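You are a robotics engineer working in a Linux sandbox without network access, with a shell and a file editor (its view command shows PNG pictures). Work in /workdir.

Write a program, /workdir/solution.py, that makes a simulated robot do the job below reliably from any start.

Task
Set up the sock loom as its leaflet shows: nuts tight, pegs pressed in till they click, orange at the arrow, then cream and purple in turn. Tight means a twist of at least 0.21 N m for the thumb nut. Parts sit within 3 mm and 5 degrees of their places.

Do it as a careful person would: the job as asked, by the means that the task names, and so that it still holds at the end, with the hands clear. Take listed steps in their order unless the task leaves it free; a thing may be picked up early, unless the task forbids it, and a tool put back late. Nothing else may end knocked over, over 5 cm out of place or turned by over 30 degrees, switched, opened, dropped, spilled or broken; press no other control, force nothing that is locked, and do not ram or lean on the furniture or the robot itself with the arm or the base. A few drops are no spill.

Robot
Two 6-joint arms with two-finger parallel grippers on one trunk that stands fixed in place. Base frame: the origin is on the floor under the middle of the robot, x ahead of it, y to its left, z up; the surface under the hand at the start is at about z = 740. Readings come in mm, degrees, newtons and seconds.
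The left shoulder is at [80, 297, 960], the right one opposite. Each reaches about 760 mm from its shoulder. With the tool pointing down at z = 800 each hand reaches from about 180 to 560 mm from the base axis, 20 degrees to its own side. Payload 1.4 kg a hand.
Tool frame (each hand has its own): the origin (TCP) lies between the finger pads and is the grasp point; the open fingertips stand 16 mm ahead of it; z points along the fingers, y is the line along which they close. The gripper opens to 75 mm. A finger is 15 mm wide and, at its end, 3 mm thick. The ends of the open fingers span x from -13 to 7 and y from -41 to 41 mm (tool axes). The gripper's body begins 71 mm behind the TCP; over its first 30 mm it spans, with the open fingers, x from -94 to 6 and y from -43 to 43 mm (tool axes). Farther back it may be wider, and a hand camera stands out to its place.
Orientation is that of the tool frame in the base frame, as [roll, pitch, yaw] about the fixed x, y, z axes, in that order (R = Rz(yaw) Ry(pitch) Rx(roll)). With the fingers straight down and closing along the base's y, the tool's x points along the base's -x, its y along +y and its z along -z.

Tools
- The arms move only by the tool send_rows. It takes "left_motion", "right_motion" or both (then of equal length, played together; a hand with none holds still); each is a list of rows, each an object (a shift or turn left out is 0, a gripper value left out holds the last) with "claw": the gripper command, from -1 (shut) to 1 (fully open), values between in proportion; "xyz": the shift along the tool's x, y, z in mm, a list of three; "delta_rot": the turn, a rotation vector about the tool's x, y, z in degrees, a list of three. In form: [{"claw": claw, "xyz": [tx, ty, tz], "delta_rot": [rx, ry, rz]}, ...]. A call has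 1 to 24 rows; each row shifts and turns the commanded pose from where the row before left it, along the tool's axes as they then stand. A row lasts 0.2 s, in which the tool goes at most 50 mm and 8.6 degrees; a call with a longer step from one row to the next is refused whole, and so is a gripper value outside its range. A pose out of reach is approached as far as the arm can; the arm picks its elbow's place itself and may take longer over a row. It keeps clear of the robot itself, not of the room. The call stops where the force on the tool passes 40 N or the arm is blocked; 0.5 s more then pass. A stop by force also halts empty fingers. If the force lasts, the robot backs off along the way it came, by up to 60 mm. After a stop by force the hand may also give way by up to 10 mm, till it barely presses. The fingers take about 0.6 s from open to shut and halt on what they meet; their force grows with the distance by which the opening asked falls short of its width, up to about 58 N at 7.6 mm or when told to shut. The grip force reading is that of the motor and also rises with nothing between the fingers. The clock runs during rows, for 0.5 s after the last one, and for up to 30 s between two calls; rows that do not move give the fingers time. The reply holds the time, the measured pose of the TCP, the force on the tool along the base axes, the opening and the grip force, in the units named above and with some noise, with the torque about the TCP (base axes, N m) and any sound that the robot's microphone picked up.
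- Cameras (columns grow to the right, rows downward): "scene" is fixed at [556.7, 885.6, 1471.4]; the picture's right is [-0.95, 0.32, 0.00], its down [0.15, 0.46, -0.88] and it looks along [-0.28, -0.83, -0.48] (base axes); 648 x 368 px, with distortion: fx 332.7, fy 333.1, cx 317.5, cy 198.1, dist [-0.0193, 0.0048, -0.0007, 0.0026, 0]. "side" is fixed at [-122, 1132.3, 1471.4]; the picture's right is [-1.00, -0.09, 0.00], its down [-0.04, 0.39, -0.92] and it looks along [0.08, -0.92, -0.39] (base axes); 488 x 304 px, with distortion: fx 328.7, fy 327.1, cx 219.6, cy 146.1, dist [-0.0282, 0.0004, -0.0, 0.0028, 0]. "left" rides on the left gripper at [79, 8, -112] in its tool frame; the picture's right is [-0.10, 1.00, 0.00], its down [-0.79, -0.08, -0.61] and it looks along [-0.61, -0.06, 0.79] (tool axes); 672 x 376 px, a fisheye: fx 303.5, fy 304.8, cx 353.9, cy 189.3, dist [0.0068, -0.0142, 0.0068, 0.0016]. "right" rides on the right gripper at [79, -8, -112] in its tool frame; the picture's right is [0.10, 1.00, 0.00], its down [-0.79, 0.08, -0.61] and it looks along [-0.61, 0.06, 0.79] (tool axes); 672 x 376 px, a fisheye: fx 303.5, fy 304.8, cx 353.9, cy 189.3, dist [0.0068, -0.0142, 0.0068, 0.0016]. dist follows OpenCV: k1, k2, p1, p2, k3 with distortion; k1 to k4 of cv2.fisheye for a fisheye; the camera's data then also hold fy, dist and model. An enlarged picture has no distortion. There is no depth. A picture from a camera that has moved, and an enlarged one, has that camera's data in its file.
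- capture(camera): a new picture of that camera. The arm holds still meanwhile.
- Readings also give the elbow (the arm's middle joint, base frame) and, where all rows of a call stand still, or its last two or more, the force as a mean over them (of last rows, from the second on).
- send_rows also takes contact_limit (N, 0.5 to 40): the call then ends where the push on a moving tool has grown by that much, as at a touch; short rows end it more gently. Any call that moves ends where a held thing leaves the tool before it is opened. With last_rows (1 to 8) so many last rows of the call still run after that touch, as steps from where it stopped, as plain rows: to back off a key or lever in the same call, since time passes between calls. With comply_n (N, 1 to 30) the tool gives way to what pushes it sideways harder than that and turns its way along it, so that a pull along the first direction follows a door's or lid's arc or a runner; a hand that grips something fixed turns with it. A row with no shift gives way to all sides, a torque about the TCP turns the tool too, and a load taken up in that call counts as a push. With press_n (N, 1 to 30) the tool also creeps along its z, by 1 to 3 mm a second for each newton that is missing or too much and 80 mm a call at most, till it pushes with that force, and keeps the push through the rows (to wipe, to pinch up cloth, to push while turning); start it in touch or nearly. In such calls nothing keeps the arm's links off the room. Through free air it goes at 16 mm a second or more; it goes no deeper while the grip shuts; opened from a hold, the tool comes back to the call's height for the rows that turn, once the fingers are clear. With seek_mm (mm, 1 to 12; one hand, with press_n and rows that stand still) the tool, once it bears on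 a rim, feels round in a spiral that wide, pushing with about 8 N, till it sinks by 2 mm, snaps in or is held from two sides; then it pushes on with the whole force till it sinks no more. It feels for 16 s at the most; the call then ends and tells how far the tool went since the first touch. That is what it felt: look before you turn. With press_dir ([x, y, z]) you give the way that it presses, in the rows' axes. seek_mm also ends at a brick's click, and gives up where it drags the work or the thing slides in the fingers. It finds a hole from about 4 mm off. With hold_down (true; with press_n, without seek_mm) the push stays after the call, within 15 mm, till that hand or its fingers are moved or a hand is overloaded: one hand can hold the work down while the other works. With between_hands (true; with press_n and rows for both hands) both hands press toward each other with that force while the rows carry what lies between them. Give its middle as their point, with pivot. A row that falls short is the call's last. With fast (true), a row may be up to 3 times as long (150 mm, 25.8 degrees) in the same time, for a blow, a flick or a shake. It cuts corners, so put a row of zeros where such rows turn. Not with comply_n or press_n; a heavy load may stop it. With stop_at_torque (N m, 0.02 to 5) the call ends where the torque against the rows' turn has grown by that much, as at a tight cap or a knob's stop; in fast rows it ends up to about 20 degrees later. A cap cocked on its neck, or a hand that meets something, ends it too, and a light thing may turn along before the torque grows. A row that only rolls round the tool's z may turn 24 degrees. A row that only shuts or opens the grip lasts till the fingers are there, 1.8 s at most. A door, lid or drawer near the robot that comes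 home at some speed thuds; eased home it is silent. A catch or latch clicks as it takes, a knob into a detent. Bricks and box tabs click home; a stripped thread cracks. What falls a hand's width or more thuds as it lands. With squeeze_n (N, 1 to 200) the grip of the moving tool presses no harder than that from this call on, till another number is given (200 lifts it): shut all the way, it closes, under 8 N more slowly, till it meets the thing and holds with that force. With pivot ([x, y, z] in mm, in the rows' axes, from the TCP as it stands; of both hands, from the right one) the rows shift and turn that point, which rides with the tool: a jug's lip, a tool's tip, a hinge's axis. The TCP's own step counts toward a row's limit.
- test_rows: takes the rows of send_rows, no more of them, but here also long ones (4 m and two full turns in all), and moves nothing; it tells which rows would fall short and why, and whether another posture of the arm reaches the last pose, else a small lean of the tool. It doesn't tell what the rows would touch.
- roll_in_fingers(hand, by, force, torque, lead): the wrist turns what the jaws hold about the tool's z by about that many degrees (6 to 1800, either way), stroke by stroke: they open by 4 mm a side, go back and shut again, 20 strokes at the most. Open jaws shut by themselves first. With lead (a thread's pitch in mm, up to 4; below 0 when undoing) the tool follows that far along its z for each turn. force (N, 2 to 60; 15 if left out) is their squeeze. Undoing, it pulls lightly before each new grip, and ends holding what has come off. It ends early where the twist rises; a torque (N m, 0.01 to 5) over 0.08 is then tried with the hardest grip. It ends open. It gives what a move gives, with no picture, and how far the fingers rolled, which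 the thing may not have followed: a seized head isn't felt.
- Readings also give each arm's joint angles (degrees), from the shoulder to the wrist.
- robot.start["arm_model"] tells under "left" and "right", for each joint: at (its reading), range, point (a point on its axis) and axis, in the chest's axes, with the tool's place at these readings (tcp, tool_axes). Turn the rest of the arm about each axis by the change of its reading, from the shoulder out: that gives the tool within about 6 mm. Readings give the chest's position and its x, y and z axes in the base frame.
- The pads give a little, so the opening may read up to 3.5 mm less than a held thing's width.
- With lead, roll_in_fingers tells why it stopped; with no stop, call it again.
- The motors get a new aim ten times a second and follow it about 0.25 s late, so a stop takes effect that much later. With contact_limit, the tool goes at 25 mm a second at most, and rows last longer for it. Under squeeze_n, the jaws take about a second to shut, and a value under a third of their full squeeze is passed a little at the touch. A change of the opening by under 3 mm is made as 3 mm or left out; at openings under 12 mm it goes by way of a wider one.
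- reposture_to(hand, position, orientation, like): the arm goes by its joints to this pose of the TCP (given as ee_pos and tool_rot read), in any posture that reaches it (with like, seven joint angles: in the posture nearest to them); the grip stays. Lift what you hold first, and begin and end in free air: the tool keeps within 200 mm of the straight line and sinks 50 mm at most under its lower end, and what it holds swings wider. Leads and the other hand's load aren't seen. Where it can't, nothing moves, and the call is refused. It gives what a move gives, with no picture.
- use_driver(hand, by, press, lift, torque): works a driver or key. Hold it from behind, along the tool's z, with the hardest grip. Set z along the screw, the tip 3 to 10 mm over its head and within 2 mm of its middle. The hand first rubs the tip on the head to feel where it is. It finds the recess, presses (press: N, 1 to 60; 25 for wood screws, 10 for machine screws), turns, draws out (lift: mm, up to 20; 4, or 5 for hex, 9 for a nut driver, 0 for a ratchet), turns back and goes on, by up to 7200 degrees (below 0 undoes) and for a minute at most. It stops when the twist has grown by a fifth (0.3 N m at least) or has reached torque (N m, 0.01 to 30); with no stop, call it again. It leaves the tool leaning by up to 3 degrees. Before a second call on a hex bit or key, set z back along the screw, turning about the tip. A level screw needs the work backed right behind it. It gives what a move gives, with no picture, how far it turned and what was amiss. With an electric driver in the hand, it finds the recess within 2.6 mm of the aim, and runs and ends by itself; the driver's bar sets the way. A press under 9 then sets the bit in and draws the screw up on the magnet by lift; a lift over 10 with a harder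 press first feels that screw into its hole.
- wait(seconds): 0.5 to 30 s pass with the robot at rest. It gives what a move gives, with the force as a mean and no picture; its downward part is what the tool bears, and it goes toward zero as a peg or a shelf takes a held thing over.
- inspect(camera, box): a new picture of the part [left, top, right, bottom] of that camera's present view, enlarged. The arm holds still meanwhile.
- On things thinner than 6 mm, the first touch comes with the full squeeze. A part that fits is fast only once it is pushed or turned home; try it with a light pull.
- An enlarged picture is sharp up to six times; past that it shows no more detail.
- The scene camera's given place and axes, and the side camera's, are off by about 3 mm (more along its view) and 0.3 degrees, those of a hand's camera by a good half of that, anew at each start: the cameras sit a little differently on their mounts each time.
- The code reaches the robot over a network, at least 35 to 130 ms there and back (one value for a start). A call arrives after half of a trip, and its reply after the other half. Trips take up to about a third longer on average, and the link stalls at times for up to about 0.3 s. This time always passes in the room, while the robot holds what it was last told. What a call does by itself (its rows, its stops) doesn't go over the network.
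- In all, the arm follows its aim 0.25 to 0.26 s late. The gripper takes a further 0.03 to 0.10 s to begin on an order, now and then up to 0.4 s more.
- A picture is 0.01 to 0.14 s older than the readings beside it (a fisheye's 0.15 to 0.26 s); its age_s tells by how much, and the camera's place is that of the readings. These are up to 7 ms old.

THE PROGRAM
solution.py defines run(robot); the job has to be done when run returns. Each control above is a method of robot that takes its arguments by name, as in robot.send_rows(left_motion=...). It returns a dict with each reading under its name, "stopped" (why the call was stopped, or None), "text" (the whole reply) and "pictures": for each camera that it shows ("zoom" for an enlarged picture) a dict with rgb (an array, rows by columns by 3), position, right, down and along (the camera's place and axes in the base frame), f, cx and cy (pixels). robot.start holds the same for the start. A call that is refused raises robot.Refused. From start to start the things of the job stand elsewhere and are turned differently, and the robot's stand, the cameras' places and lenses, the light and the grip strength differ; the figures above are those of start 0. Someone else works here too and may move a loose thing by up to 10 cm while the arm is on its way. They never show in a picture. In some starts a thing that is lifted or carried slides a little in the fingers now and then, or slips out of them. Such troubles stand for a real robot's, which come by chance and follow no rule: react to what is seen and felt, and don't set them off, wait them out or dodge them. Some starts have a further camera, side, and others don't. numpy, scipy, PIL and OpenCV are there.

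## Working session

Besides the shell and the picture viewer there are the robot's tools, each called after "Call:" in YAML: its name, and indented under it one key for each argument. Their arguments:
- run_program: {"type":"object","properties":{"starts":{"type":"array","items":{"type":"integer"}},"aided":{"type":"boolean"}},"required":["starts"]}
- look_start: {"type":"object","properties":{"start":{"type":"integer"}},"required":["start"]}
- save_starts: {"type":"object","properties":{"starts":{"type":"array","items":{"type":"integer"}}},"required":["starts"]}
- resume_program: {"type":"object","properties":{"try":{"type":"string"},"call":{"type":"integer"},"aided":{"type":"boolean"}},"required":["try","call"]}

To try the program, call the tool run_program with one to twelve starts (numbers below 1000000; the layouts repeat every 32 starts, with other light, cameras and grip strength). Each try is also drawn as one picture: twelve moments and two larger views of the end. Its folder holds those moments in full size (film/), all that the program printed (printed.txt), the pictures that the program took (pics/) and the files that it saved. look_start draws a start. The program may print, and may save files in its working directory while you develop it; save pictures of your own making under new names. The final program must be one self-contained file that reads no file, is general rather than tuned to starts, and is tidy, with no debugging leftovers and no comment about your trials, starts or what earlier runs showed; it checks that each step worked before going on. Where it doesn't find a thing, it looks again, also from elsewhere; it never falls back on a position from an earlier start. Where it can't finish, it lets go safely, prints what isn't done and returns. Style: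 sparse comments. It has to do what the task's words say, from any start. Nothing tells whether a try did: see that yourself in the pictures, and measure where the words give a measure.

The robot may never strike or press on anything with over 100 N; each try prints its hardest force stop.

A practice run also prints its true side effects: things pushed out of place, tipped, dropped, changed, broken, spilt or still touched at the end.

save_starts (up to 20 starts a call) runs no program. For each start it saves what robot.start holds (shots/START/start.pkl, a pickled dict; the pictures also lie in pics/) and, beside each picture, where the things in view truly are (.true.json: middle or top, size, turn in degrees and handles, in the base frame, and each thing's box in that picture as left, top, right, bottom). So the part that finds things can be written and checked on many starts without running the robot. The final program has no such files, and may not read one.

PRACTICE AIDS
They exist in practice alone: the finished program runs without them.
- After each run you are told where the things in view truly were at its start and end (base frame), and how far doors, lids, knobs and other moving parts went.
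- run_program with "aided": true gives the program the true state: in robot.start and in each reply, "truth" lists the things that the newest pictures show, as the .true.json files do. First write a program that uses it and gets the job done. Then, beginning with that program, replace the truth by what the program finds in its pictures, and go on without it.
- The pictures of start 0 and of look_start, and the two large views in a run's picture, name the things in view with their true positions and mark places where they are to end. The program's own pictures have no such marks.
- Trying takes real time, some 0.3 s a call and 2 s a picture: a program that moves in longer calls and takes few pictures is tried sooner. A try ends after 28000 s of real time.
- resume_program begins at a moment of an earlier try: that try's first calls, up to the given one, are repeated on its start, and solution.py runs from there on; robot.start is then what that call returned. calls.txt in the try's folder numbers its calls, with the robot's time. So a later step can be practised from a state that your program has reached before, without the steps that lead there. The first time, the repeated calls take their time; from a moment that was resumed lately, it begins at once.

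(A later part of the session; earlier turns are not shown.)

```bash
cd /workdir && ls && wc -l src/*.py
```

```text
__pycache__
an1.py
an2.py
an3.py
arm0.py
build.sh
cal0.py
dbg.py
dbg2.py
ds.py
dv.py
f1.py
f2.py
f3.py
f4.py
f5.py
f6.py
f7.py
f8.py
kin.py
lg.py
mont.py
old
ortho.py
p1.py
p2.py
p3.py
p4.py
ph.py
pics
pl.py
runs
shots
solution.py
src
start0
t1.py
t2.py
t3.py
t4.py
t5.py
t6.py
t7.py
t8.py
t9.py
truth.py
v
vw.py
x10.py
x11.py
x12.py
x13.py
x14.py
x7.py
x8.py
x9.py
xc.py
xl.py
  145 src/a_kin.py
  156 src/b_world.py
  174 src/c_view.py
  230 src/d_find.py
  361 src/e_arm.py
  225 src/f_plan.py
  611 src/g_job.py
 1902 total
```

```bash
cd /workdir && cat src/a_kin.py src/b_world.py src/c_view.py
```

```text
"""Sets up the sock loom: two bridges, two thumb nuts, then sixteen pegs, in the leaflet's order.

Lengths are mm and angles degrees. The scene frame has the base's axes and its origin under the loom's middle.
"""
import contextlib
import itertools
from collections import namedtuple

import cv2
import numpy as np
from numpy.linalg import norm
from scipy.spatial.transform import Rotation

UP = np.array([0.0, 0.0, 1.0])
DOWN = np.diag([-1.0, 1.0, -1.0])


class Trouble(Exception):
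    """A step did not work; the caller looks again and retries."""


def unit(v):
    return np.asarray(v, float) / norm(v, axis=-1, keepdims=True)


def expm(v):
    return Rotation.from_rotvec(v).as_matrix()


def logm(R):
    return Rotation.from_matrix(R).as_rotvec()


def rot(axis, degrees):
    a = np.radians(np.asarray(degrees, float))
    i = 'xyz'.index(axis)
    j, k = (i + 1) % 3, (i + 2) % 3
    R = np.zeros(a.shape + (3, 3))
    R[..., i, i] = 1
    R[..., j, j] = R[..., k, k] = np.cos(a)
    R[..., j, k], R[..., k, j] = -np.sin(a), np.sin(a)
    return R


def apply(R, v):
    return (R @ np.asarray(v, float)[..., None])[..., 0]


def place(p, R, points):
    return p[..., None, :] + points @ np.swapaxes(R, -1, -2)


def grid(*axes):
    return [g.ravel() for g in np.meshgrid(*[np.asarray(a, float) for a in axes], indexing='ij')]


def heading(v):
    return np.degrees(np.arctan2(v[..., 1], v[..., 0]))


def tool(yaw=0.0, lean=0.0, side=0.0):
    """Fingers down; a lean swings them towards yaw and lowers the camera, side tilts the closing line."""
    return rot('z', yaw) @ rot('x', side) @ rot('y', -np.asarray(lean, float)) @ DOWN


# ---------------------------------------------------------------- kinematics

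SIDE = {'left': 1.0, 'right': -1.0}
Q_LO = np.array([-148.0, -88, 20, -88, 2, -118])
Q_HI = np.array([173.0, 118, 175, 88, 178, 118])
TCP = np.array([44.0, 0, 166.3])


def foot(hand):
    return np.array([60.0, 300 * SIDE[hand], 960])


def chain(hand, q):
    s = SIDE[hand]
    R0 = rot('z', -s * q[..., 0])
    R1 = R0 @ rot('y', q[..., 1])
    R2 = R1 @ rot('y', q[..., 2] - 90)
    R3 = R2 @ rot('y', q[..., 3] - 90)
    R4 = R3 @ rot('x', s * (q[..., 4] - 90))
    R = R4 @ rot('z', s * q[..., 5]) @ DOWN
    shoulder = foot(hand) + R0 @ [20.0, 0, 0]
    elbow = shoulder + R1 @ [0, 0, 264.0]
    wrist = elbow + R2 @ [245.0, 0, 60]
    cuff = wrist + R3 @ [0, 0, -74.0]
    axes = [-s * R0[..., 2], R0[..., 1], R0[..., 1], R0[..., 1], s * R3[..., 0], s * R4[..., 2]]
    return cuff + R @ TCP, R, [foot(hand), shoulder, elbow, wrist, cuff, cuff], axes, (R1, R2, R3)


def fk(hand, q):
    return chain(hand, q)[:2]


def ik(hand, p, R):
    s = SIDE[hand]
    w = p - R @ TCP - foot(hand)
    yaw = heading(w)
    L = rot('z', -yaw) @ R @ DOWN
    pitch = np.arctan2(L[..., 0, 2], L[..., 2, 2])
    tilt = np.degrees(-np.arcsin(np.clip(L[..., 1, 2], -1, 1)))
    roll = np.degrees(np.arctan2(L[..., 1, 0], L[..., 1, 1]))
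    x = np.hypot(w[..., 0], w[..., 1]) - 20 + 74 * np.sin(pitch)
    z = w[..., 2] + 74 * np.cos(pitch)
    upper, fore, d = 264.0, np.hypot(245, 60), np.hypot(x, z)
    bend = np.arccos(np.clip((d * d - upper ** 2 - fore ** 2) / (2 * upper * fore), -1, 1))
    q1 = np.degrees(np.arctan2(x, z) - np.arctan2(fore * np.sin(bend), upper + fore * np.cos(bend)))
    q2 = np.degrees(bend + np.arctan2(60, 245))
    return np.stack([-s * yaw, q1, q2, np.degrees(pitch) - q1 - q2 + 180, 90 + s * tilt, s * roll], -1)


def gravity(hand, q):
    _, R, (_, shoulder, elbow, wrist, cuff, _), axes, _ = chain(hand, q)
    masses = [(1.2, (shoulder + elbow) / 2, 1), (1.0, (elbow + wrist) / 2, 2), (0.4, (wrist + cuff) / 2, 3),
              (0.9, cuff + R @ [10, 0, 50.0], 5)]
    torque = np.zeros(np.shape(q))
    for j, at in enumerate((shoulder, elbow, wrist, cuff, cuff), 1):
        arm = sum(0.0098 * mass * (centre - at) for mass, centre, last in masses if last >= j)
        torque[..., j] = arm[..., 0] * axes[j][..., 1] - arm[..., 1] * axes[j][..., 0]
    return torque


# The read pose is off the true one by joint errors (offset, sine, cosine, sag) and small link errors.
Q_MID = np.array([15.0, 35, 85, 50, 90, 0])
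LOOM_GUESS = np.array([490.0, -140, 0])
ERROR_SD = np.r_[2.5, 1.5, 1.0, 0.01, 2.5, 2.5, 1.5, 0.4, 3.0, 2.5, 1.5, 0.5, 3.0, 2.0, 1.5, 1.2, 2.5, 1.0, 1.5, 2.0,
                 3.0, 0.3, 0.3, 2.0, 120, 120, 5, [0.7] * 3, [1.5] * 3, [0.3] * 3, [2.0] * 9]
ORIGIN, AT_TOOL = slice(24, 27), slice(30, 33)
BOARD_DRIFT = np.r_[np.zeros(24), 0.35, 0.35, 0, 0, 0, 0.03, np.zeros(15)]


def true_pose(hand, q, errors):
    a = np.radians(q - Q_MID)
    terms = np.stack([np.ones_like(a), np.sin(a), np.cos(a) - 1, gravity(hand, q)], -1)
    shape = errors.shape[:-1]
    shift, lean, at_tool, twist, *at_links = np.moveaxis(errors[..., 24:].reshape(shape + (7, 3)), -2, 0)
    p, R, _, _, links = chain(hand, q + (terms * errors[..., :24].reshape(shape + (6, 4))).sum(-1))
    p = p + apply(R, at_tool) + sum(apply(L, d) for L, d in zip(links, at_links))
    lean = expm(np.radians(lean))
    return apply(lean, p - foot(hand)) + foot(hand) + shift - LOOM_GUESS, lean @ R @ expm(np.radians(twist))


# ---------------------------------------------------------------- the kit and the hand

TABLE_Z, MAT_Z, PLATE_Z, RACK_Z, RAIL_Z, STUD_Z = 740.0, 751.0, 759.0, 763.0, 771.0, 785.0


def mirrored(x0, x1, y0, y1, top):
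    return [(x0, x1, y0, y1, top), (x0, x1, -y1, -y0, top)]


MAT = (-198.7, 138.9, -409, 409, MAT_Z)
RACKS = mirrored(-165.4, 113.4, 255, 340, RACK_Z)
RAILS = [(-50, -22, -140, 140, RAIL_Z), (22, 50, -140, 140, RAIL_Z)]
PLATES = mirrored(-50, 50, 140, 205, PLATE_Z) + mirrored(-22, 22, 107, 140, PLATE_Z)
BRACKETS = mirrored(-58, -30, 186, 213, PLATE_Z) + mirrored(30, 58, 186, 213, PLATE_Z)
GROUND = np.array([(-240, 500, -900, 450, TABLE_Z), MAT] + RACKS + RAILS + PLATES + BRACKETS, float)
BACKDROP = np.array([(168, 500, -450, 330, 815), (192, 500, -130, 330, 1080)], float)
TRUNK = np.array([(-100, 160, -420, 420, 850)], float)  # the robot's plate, in the base frame
STUDS = np.array([(0, 173, STUD_Z), (0, -173, STUD_Z)])
RAIL_HOLES = np.array([(x, y, RAIL_Z) for x in (-33, 33) for y in range(90, -91, -30)])
RACK_HOLES = np.array([(x + 68 * k, s * y, RACK_Z) for s in (1, -1) for x, y in ((-145, 275), (-111, 320)) for k in range(4)])
HOLES = np.vstack([RAIL_HOLES, RACK_HOLES])


def lathe(*profile):
    t = np.radians(np.arange(0, 360, 15))
    return np.vstack([np.c_[r * np.cos(t), r * np.sin(t), np.full(len(t), z)] for z, r in profile])


def block(x0, x1, y0, y1, top, bottom):
    return np.stack(grid((x0, x1), (y0, y1), (bottom, top)), -1)


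# Convex pieces. A peg's origin is its head's middle, with z towards the head; a bridge's is the top of its stud hole,
# with x towards its peg hole; a nut's is the middle of its top.
PEG_TIP, PEG_COLLAR, HEAD, HOLE_SPAN = -45.8, -35.8, 6.5, 54.0
SHAPES = {
    'peg': [lathe((PEG_TIP, 3), (-44.6, 4.05), (PEG_COLLAR, 4.05)), lathe((PEG_COLLAR, 7.5), (-33.3, 7.5), (-31.3, 5.85)),
            lathe((-31.3, 5.85), (-6.3, 5.5)), lathe((-6.3, 5.5), (-3.8, HEAD), (3.7, HEAD), (5.6, 4.2), (6.2, 0.3))],
    'bridge': [block(-26, 66, -21.5, 21.5, 0, -12)],
    'nut': [lathe((-10, 13.85), (0, 13.85))]}


def beads(start, end, radius, count):
    return np.c_[np.linspace(start, end, count), np.full(count, radius)]


BEADS = {
    'peg': np.vstack([beads((0, 0, 0), (0, 0, -34), 7.2, 2), beads((0, 0, -7), (0, 0, -27), 5.8, 5), beads((0, 0, -42), 0, 4, 1)]),
    'bridge': np.vstack([beads((-20, y, -6), (60, y, -6), 6.5, 11) for y in (-15, 0, 15)]),
    'nut': np.c_[lathe((-7.5, 7))[::3], np.full(8, 7.5)]}


class Thing:
    def __init__(self, kind, colour, p, R, score=1.0, seen=1.0, refused=()):
        self.kind, self.colour, self.p, self.R = kind, colour, np.array(p, float), R
        self.score, self.seen, self.refused = score, seen, refused
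        self.fixed, self.trust = False, 1

    def moved(self, p, R):
        return Thing(self.kind, self.colour, p, R, self.score, self.seen, self.refused)

    def swung(self, degrees):
        return self.moved(self.p, rot('y', degrees) @ self.R)

    def carried(self, p, R):
        return self.moved(p + R @ self.p, R @ self.R)

    def within(self, p, R):
        return self.moved(R.T @ (self.p - p), R.T @ self.R)

    def standing(self):
        return self.kind == 'peg' and self.R[2, 2] > 0.8

    def doubtful(self):
        return self.trust < 2 and not self.standing()

    def at(self, *local):
        return self.p + self.R @ local

    def middle(self):
        return self.at(*{'peg': (0, 0, -19.8), 'bridge': (20, 0, -6), 'nut': (0, 0, -7)}[self.kind])

    def foot(self):
        return self.at(0, 0, {'peg': PEG_TIP, 'bridge': -12, 'nut': -15}[self.kind])

    def beads(self):
        return np.c_[place(self.p, self.R, BEADS[self.kind][:, :3]), BEADS[self.kind][:, 3]]


def floor_at(P):
    x, y = P[..., :1], P[..., 1:2]
    over = (x >= GROUND[:, 0]) & (x <= GROUND[:, 1]) & (y >= GROUND[:, 2]) & (y <= GROUND[:, 3])
    return np.where(over, GROUND[:, 4], TABLE_Z).max(-1)


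def on_table(P, inset):
    return (P[..., 0] > -240 + inset) & (P[..., 0] < 172 - inset) & (P[..., 1] > -520 + inset) & (P[..., 1] < 450 - inset)


def rim(x0, x1, y0, y1, top):
    """Points along the free edges of a box's top, each with its outward normal."""
    corners = np.array([(x0, y0, top), (x1, y0, top), (x1, y1, top), (x0, y1, top)])
    for a, b in zip(corners, np.roll(corners, -1, 0)):
        out = np.cross(unit(b - a), UP)
        yield from (np.r_[P, out] for P in np.linspace(a, b, int(norm(b - a) / 8) + 2)[1:-1] if floor_at(P + 3 * out) < top)


EDGES = np.array([edge for box in RACKS + RAILS + PLATES[:2] + [MAT] for edge in rim(*box)])


def box_gap(P, boxes):
    x, y, z = P[..., :1], P[..., 1:2], P[..., 2:]
    d = [np.maximum(boxes[:, 0] - x, x - boxes[:, 1]), np.maximum(boxes[:, 2] - y, y - boxes[:, 3]), z - boxes[:, 4]]
    outside = np.sqrt(sum(np.maximum(v, 0) ** 2 for v in d))
    return (outside + np.minimum(np.maximum(np.maximum(d[0], d[1]), d[2]), 0)).min(-1)


def bead_gap(P, things):
    studs = [beads(s - 3 * UP, s - 19 * UP, 3.5, 5) for s in STUDS]
    spheres = np.vstack(studs + [t.beads() for t in things])
    gap = np.full(P.shape[:-1], 40.0)
    low = P[..., 2] < spheres[:, 2].max() + 47
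    if low.any():
        Q = P[low]
        near = spheres[np.all((spheres[:, :2] > Q[:, :2].min(0) - 47) & (spheres[:, :2] < Q[:, :2].max(0) + 47), 1)]
        squares = (Q ** 2).sum(1)[:, None] - 2 * Q @ near[:, :3].T + (near[:, :3] ** 2).sum(1)
        gap[low] = (np.sqrt(np.abs(squares)) - near[:, 3]).min(1, initial=40.0)
    return gap


def finger(heights):
    """Corners of the finger's cross-sections, with y measured outwards from its pad."""
    z = np.asarray(heights, float)
    back = np.interp(z, (-60, -51, -46, -33, 0, 16), (-97, -97, -75, -50, -20, -7))
    thick = np.interp(z, (-50, -12, 0, 16), (22, 7, 4.7, 2.5))
    return np.vstack([np.c_[6 + (back - 6) * a, thick * b, z] for a in (0, 0.5, 1) for b in (0, 1)])


FINGER = finger((16, 11, 5, -2, -10, -21, -33, -46, -55))
HOUSING = np.vstack([block(-97, 6, -45, 45, -58, -100), block(-45, 6, -20, 20, -62, -100), block(73, 96, -20, 20, -103, -127)])


FINGER_OUTLINE = np.array([(6.3, 7.2, -13.7), (6.3, 5, -1.7), (6.3, 2.3, 14.3), (6.3, 0, 14.3), (-6.9, 0, 14.3), (-19.6, 0, -1.7)])


def hand_points(opening):
    sides = np.repeat([1, -1, 0], [len(FINGER), len(FINGER), len(HOUSING)])
    return np.vstack([FINGER, FINGER * [1, -1, 1], HOUSING]) + np.multiply.outer(opening, np.outer(sides, [0, 0.5, 0]))


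def camera_mount(hand):
    s = SIDE[hand]
    axes = np.array([[-0.0975 * s, 0.9952, 0], [-0.7867, -0.077 * s, -0.6126], [-0.6097, -0.0597 * s, 0.7903]])
    return np.array([79.05, 7.77 * s, -112.4]), expm(logm(axes.T))


# ---------------------------------------------------------------- pictures

MAT_HUE = np.array([-0.1, 0.05])
CONTRAST = np.array([[0.33, 1.5, 0.6], [0.33, 0, -1.2], [0.33, -1.5, 0.6]], np.float32)


def sample(image, uv):
    flat = np.asarray(uv, np.float32).reshape(-1, 2)
    padded = np.pad(flat, ((0, -len(flat) % 512 + 512), (0, 0))).reshape(-1, 512, 2)
    out = cv2.remap(image, padded, None, cv2.INTER_LINEAR, borderMode=cv2.BORDER_REPLICATE)
    return out.reshape((-1,) + image.shape[2:])[:len(flat)].reshape(np.shape(uv)[:-1] + image.shape[2:])


def ramp(value, zero, one):
    return np.clip((value - zero) / (one - zero), 0, 1)


class View:
    def __init__(self, picture, mount, opening):
        self.rgb = cv2.GaussianBlur(picture['rgb'].astype(np.float32), (0, 0), 0.8)
        self.f, self.centre = picture['f'], np.array([picture['cx'], picture['cy']])
        self.pos, self.axes = mount
        free = np.zeros(self.rgb.shape[:2], np.uint8)
        free[3:-3, 3:-3] = 1
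        pieces = [(finger(z) + [0, opening / 2, 0]) * [1, s, 1] for z in ((16, 0, -12), (-12, -33, -60)) for s in (1, -1)]
        for piece in pieces + [block(-97, 8, -62, 62, -60, -100)]:
            cv2.fillConvexPoly(free, cv2.convexHull(self.project(piece).astype(np.int32)), 0)
        self.free = cv2.erode(free, np.ones((int(self.f / 45) | 1,) * 2, np.uint8)).astype(np.float32)

    def balance(self, tint):
        """Takes the camera's colour cast from the mat, if enough of it shows, and returns it."""
        logs = np.log(self.rgb + 8)
        hue = logs[..., ::2] - logs[..., 1:2] - MAT_HUE
        P = np.stack(grid(range(-195, 135, 8), range(-400, 400, 8), [MAT_Z]), -1)
        seen = sample(hue, self.project(P[self.sees(P) & (floor_at(P) == MAT_Z)]))
        seen = seen[(np.abs(seen).max(1, initial=0) < 0.2) & (seen[:, 0] - seen[:, 1] < 0.17)]
        tint = np.median(seen, 0) if len(seen) > 100 else tint
        red, blue = np.moveaxis((hue - tint + MAT_HUE).astype(np.float32), -1, 0)
        warm = red - blue
        self.like = {
            'purple': ramp(red + blue, 0.1, 0.45) * ramp(blue, 0, 0.12), 'orange': ramp(red, 0.4, 0.6) * ramp(blue, -0.3, -0.5),
            'cream': ramp(warm, -0.08, 0.03) * ramp(warm, 0.5, 0.35) * ramp(red + blue, 0.1, 0),
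            'brass': np.maximum(ramp(blue, -0.5, -0.8) * ramp(red, 0.55, 0.4), ramp(self.rgb[..., :2].min(2), 225, 245)),
            'brown': ramp(red, 0.02, 0.12) * ramp(red + blue, -0.1, -0.03) * ramp(blue, 0.15, 0.03) * ramp(red, 0.7, 0.55)}
        return tint

    def scale(self, P):
        return self.f / max((P - self.pos) @ self.axes[:, 2], 30.0)

    def project(self, P):
        X = (P - self.pos) @ self.axes
        return X[..., :2] / np.maximum(X[..., 2:], 1.0) * self.f + self.centre

    def sees(self, P):
        return sample(self.free, self.project(P)) > 0.99

    def on_plane(self, uv, z):
        d = (np.asarray(uv, float) - self.centre) / self.f
        ray = np.concatenate([d, np.ones(d.shape[:-1] + (1,))], -1) @ self.axes.T
        return self.pos + ray * ((z - self.pos[2]) / np.minimum(ray[..., 2:], -1e-3))


def pixel_jacobian(f, pos, axes, P, pivot):
    """Pixels of P, and how they move as P shifts and turns about pivot."""
    X = (P - pos) @ axes
    depth = np.maximum(X[:, 2], 30.0)
    uv = X[:, :2] / depth[:, None]
    D = np.zeros((len(P), 2, 3))
    D[:, 0, 0] = D[:, 1, 1] = 1
    D[:, :, 2] = -uv
    D = D * (f / depth)[:, None, None] @ axes.T
    return uv * f, np.concatenate([D, np.cross((P - pivot)[:, None], D)], 2)


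def dark_spots(view):
    red = view.rgb[..., 0]
    size = int(np.clip(15 * view.f / max(view.pos[2] - RAIL_Z, 90), 15, 121)) | 1
    ground = cv2.morphologyEx(red, cv2.MORPH_CLOSE, np.ones((size, size), np.uint8))
    t = np.radians(np.arange(0, 360, 15))
    spots = []
    for level in (0.62, 0.75):
        for contour in cv2.findContours((red < level * ground).astype(np.uint8), cv2.RETR_LIST, cv2.CHAIN_APPROX_NONE)[0]:
            area = cv2.contourArea(contour)
            if not 15 < area < size * size or len(contour) < 8:
                continue
            (x, y), (a, b), turn = cv2.fitEllipse(contour)
            known = any(np.hypot(x - s[0], y - s[1]) < a / 2 for s in spots)
            if known or abs(area / (np.pi * a * b / 4 + 1e-9) - 1) > 0.08 or a < 0.33 * b:
                continue
            pad = 3 + 0.08 * a
            ring = np.c_[(a / 2 + pad) * np.cos(t), (b / 2 + pad) * np.sin(t)] @ rot('z', turn)[:2, :2].T + [x, y]
            rim = sample(view.rgb, ring)
            inside = ring.min() > 0 and np.all(ring.max(0) < np.array(red.shape[::-1]) - 1)
            if inside and np.all(rim[:, 0] > 0.93 * rim[:, 2]) and rim[:, 0].min() > 0.55 * np.median(rim[:, 0]):
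                spots.append((x, y, b))
    return np.array(spots).reshape(-1, 3)


def hole_misfit(view, seen, holes):
    """How the holes' pixels move with the camera, and how far off they are, both in units of their noise."""
    uv, J = pixel_jacobian(view.f, view.pos, view.axes, holes, view.pos)
    return -J.reshape(-1, 6) / 0.3, (seen - view.centre - uv).ravel() / 0.3


def edge_misfit(view, cov, reach):
    """The same for the top edges of the bright wood and the dark mat, where they are foreseen well enough."""
    P, out = EDGES[:, :3], EDGES[:, 3:]
    sight = unit(view.pos - P)
    useful = view.sees(P) & (sight[:, 2] > 0.45) & ((P[:, 2] > MAT_Z) | ((sight * out).sum(1) < -0.05))
    P, out = P[useful], out[useful]
    uv, J = pixel_jacobian(view.f, view.pos, view.axes, P, view.pos)
    normals = unit(apply(J[..., :3], np.cross(UP, out)))[:, ::-1] * [1, -1]
    scale = (normals * apply(J[..., :3], out)).sum(1)
    J = -np.einsum('ij,ijk->ik', normals, J) / scale[:, None]
    t = np.arange(-reach - 0.4, reach + 0.41, 0.1)
    light = sample(view.rgb[..., 0], view.project(P[:, None] + t[:, None] * out[:, None])) + 14
    drop = (light[:, :-8] - light[:, 8:]) / light.max(1, keepdims=True) * np.where(P[:, 2:] > MAT_Z, 1, -1)
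    k = drop.argmax(1)
    good = (drop.max(1) > 0.05 * np.abs(scale).clip(1, 3)) & (k > 0) & (k < drop.shape[1] - 1) & ((J @ cov * J).sum(1) < 2.5 ** 2)
    noise = np.hypot(0.5, 0.8 / scale)
    return (J / noise[:, None])[good], (t[k + 4] / noise)[good]


def match_holes(view, cov, spots):
    """Pairs dark spots with the kit's holes, growing each guess as far as one camera pose explains it."""
    info = np.linalg.inv(cov)

    def predict(d, P):
        pos = view.pos + d[:3]
        uv, J = pixel_jacobian(view.f, pos, expm(d[3:]) @ view.axes, P, pos)
        return uv + view.centre, -J

    def fit(pairs, d, steps):
        seen, holes = np.array(pairs).T
        for _ in range(steps):
            uv, J = predict(d, HOLES[holes])
            J, r = J.reshape(-1, 6) / 0.3, (spots[seen, :2] - uv).ravel() / 0.3
            post = np.linalg.inv(info + J.T @ J)
            step = post @ (J.T @ r - info @ d)
            step /= max(1.0, norm(step[3:]) / 0.2)
            d = d + step
        return d, post, np.sum((r - J @ step) ** 2) + d @ info @ d

    def distances(d, post):
        uv, J = predict(d, HOLES)
        S = J @ post @ J.transpose(0, 2, 1)
        S = S + np.eye(2) * (0.6 + 0.05 * np.sqrt(S[:, 0, 0] + S[:, 1, 1]))[:, None, None] ** 2
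        r = spots[:, None, :2] - uv
        m = np.einsum('ijk,jkl,ijl->ij', r, np.linalg.inv(S), r)
        m[:, (HOLES - view.pos - d[:3]) @ view.axes[:, 2] < 40] = np.inf
        return m, np.log(np.linalg.det(S))

    first = distances(np.zeros(6), cov)[0]
    guesses = []
    for i in np.argsort(1e3 * (first.min(1) > 16) - spots[:, 2])[::max(1, len(spots) // 5)]:
        for j in np.nonzero(first[i] < 16)[0]:
            if any((i, j) in pairs for _, pairs in guesses):
                continue
            pairs, d = [(i, j)], np.zeros(6)
            while True:
                d, post, misfit = fit(pairs, d, 3 if len(pairs) < 3 else 1)
                m, spread = distances(d, post)
                m[[a for a, _ in pairs]] = m[:, [b for _, b in pairs]] = np.inf
                if misfit > 60 + 8 * len(pairs) or m.min() > 14:
                    break
                pairs.append(np.unravel_index(np.where(m <= 14, m + spread, np.inf).argmin(), m.shape))
            d, post, misfit = fit(pairs, d, 3)
            guesses.append((9 * len(pairs) - misfit / 2 + np.linalg.slogdet(post @ info)[1] / 2, pairs))
    guesses.sort(key=lambda g: -g[0])
    if not guesses or any(score > guesses[0][0] - 5 and not set(pairs) & set(guesses[0][1]) for score, pairs in guesses[1:]):
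        return 0.0, []
    return guesses[0]
```

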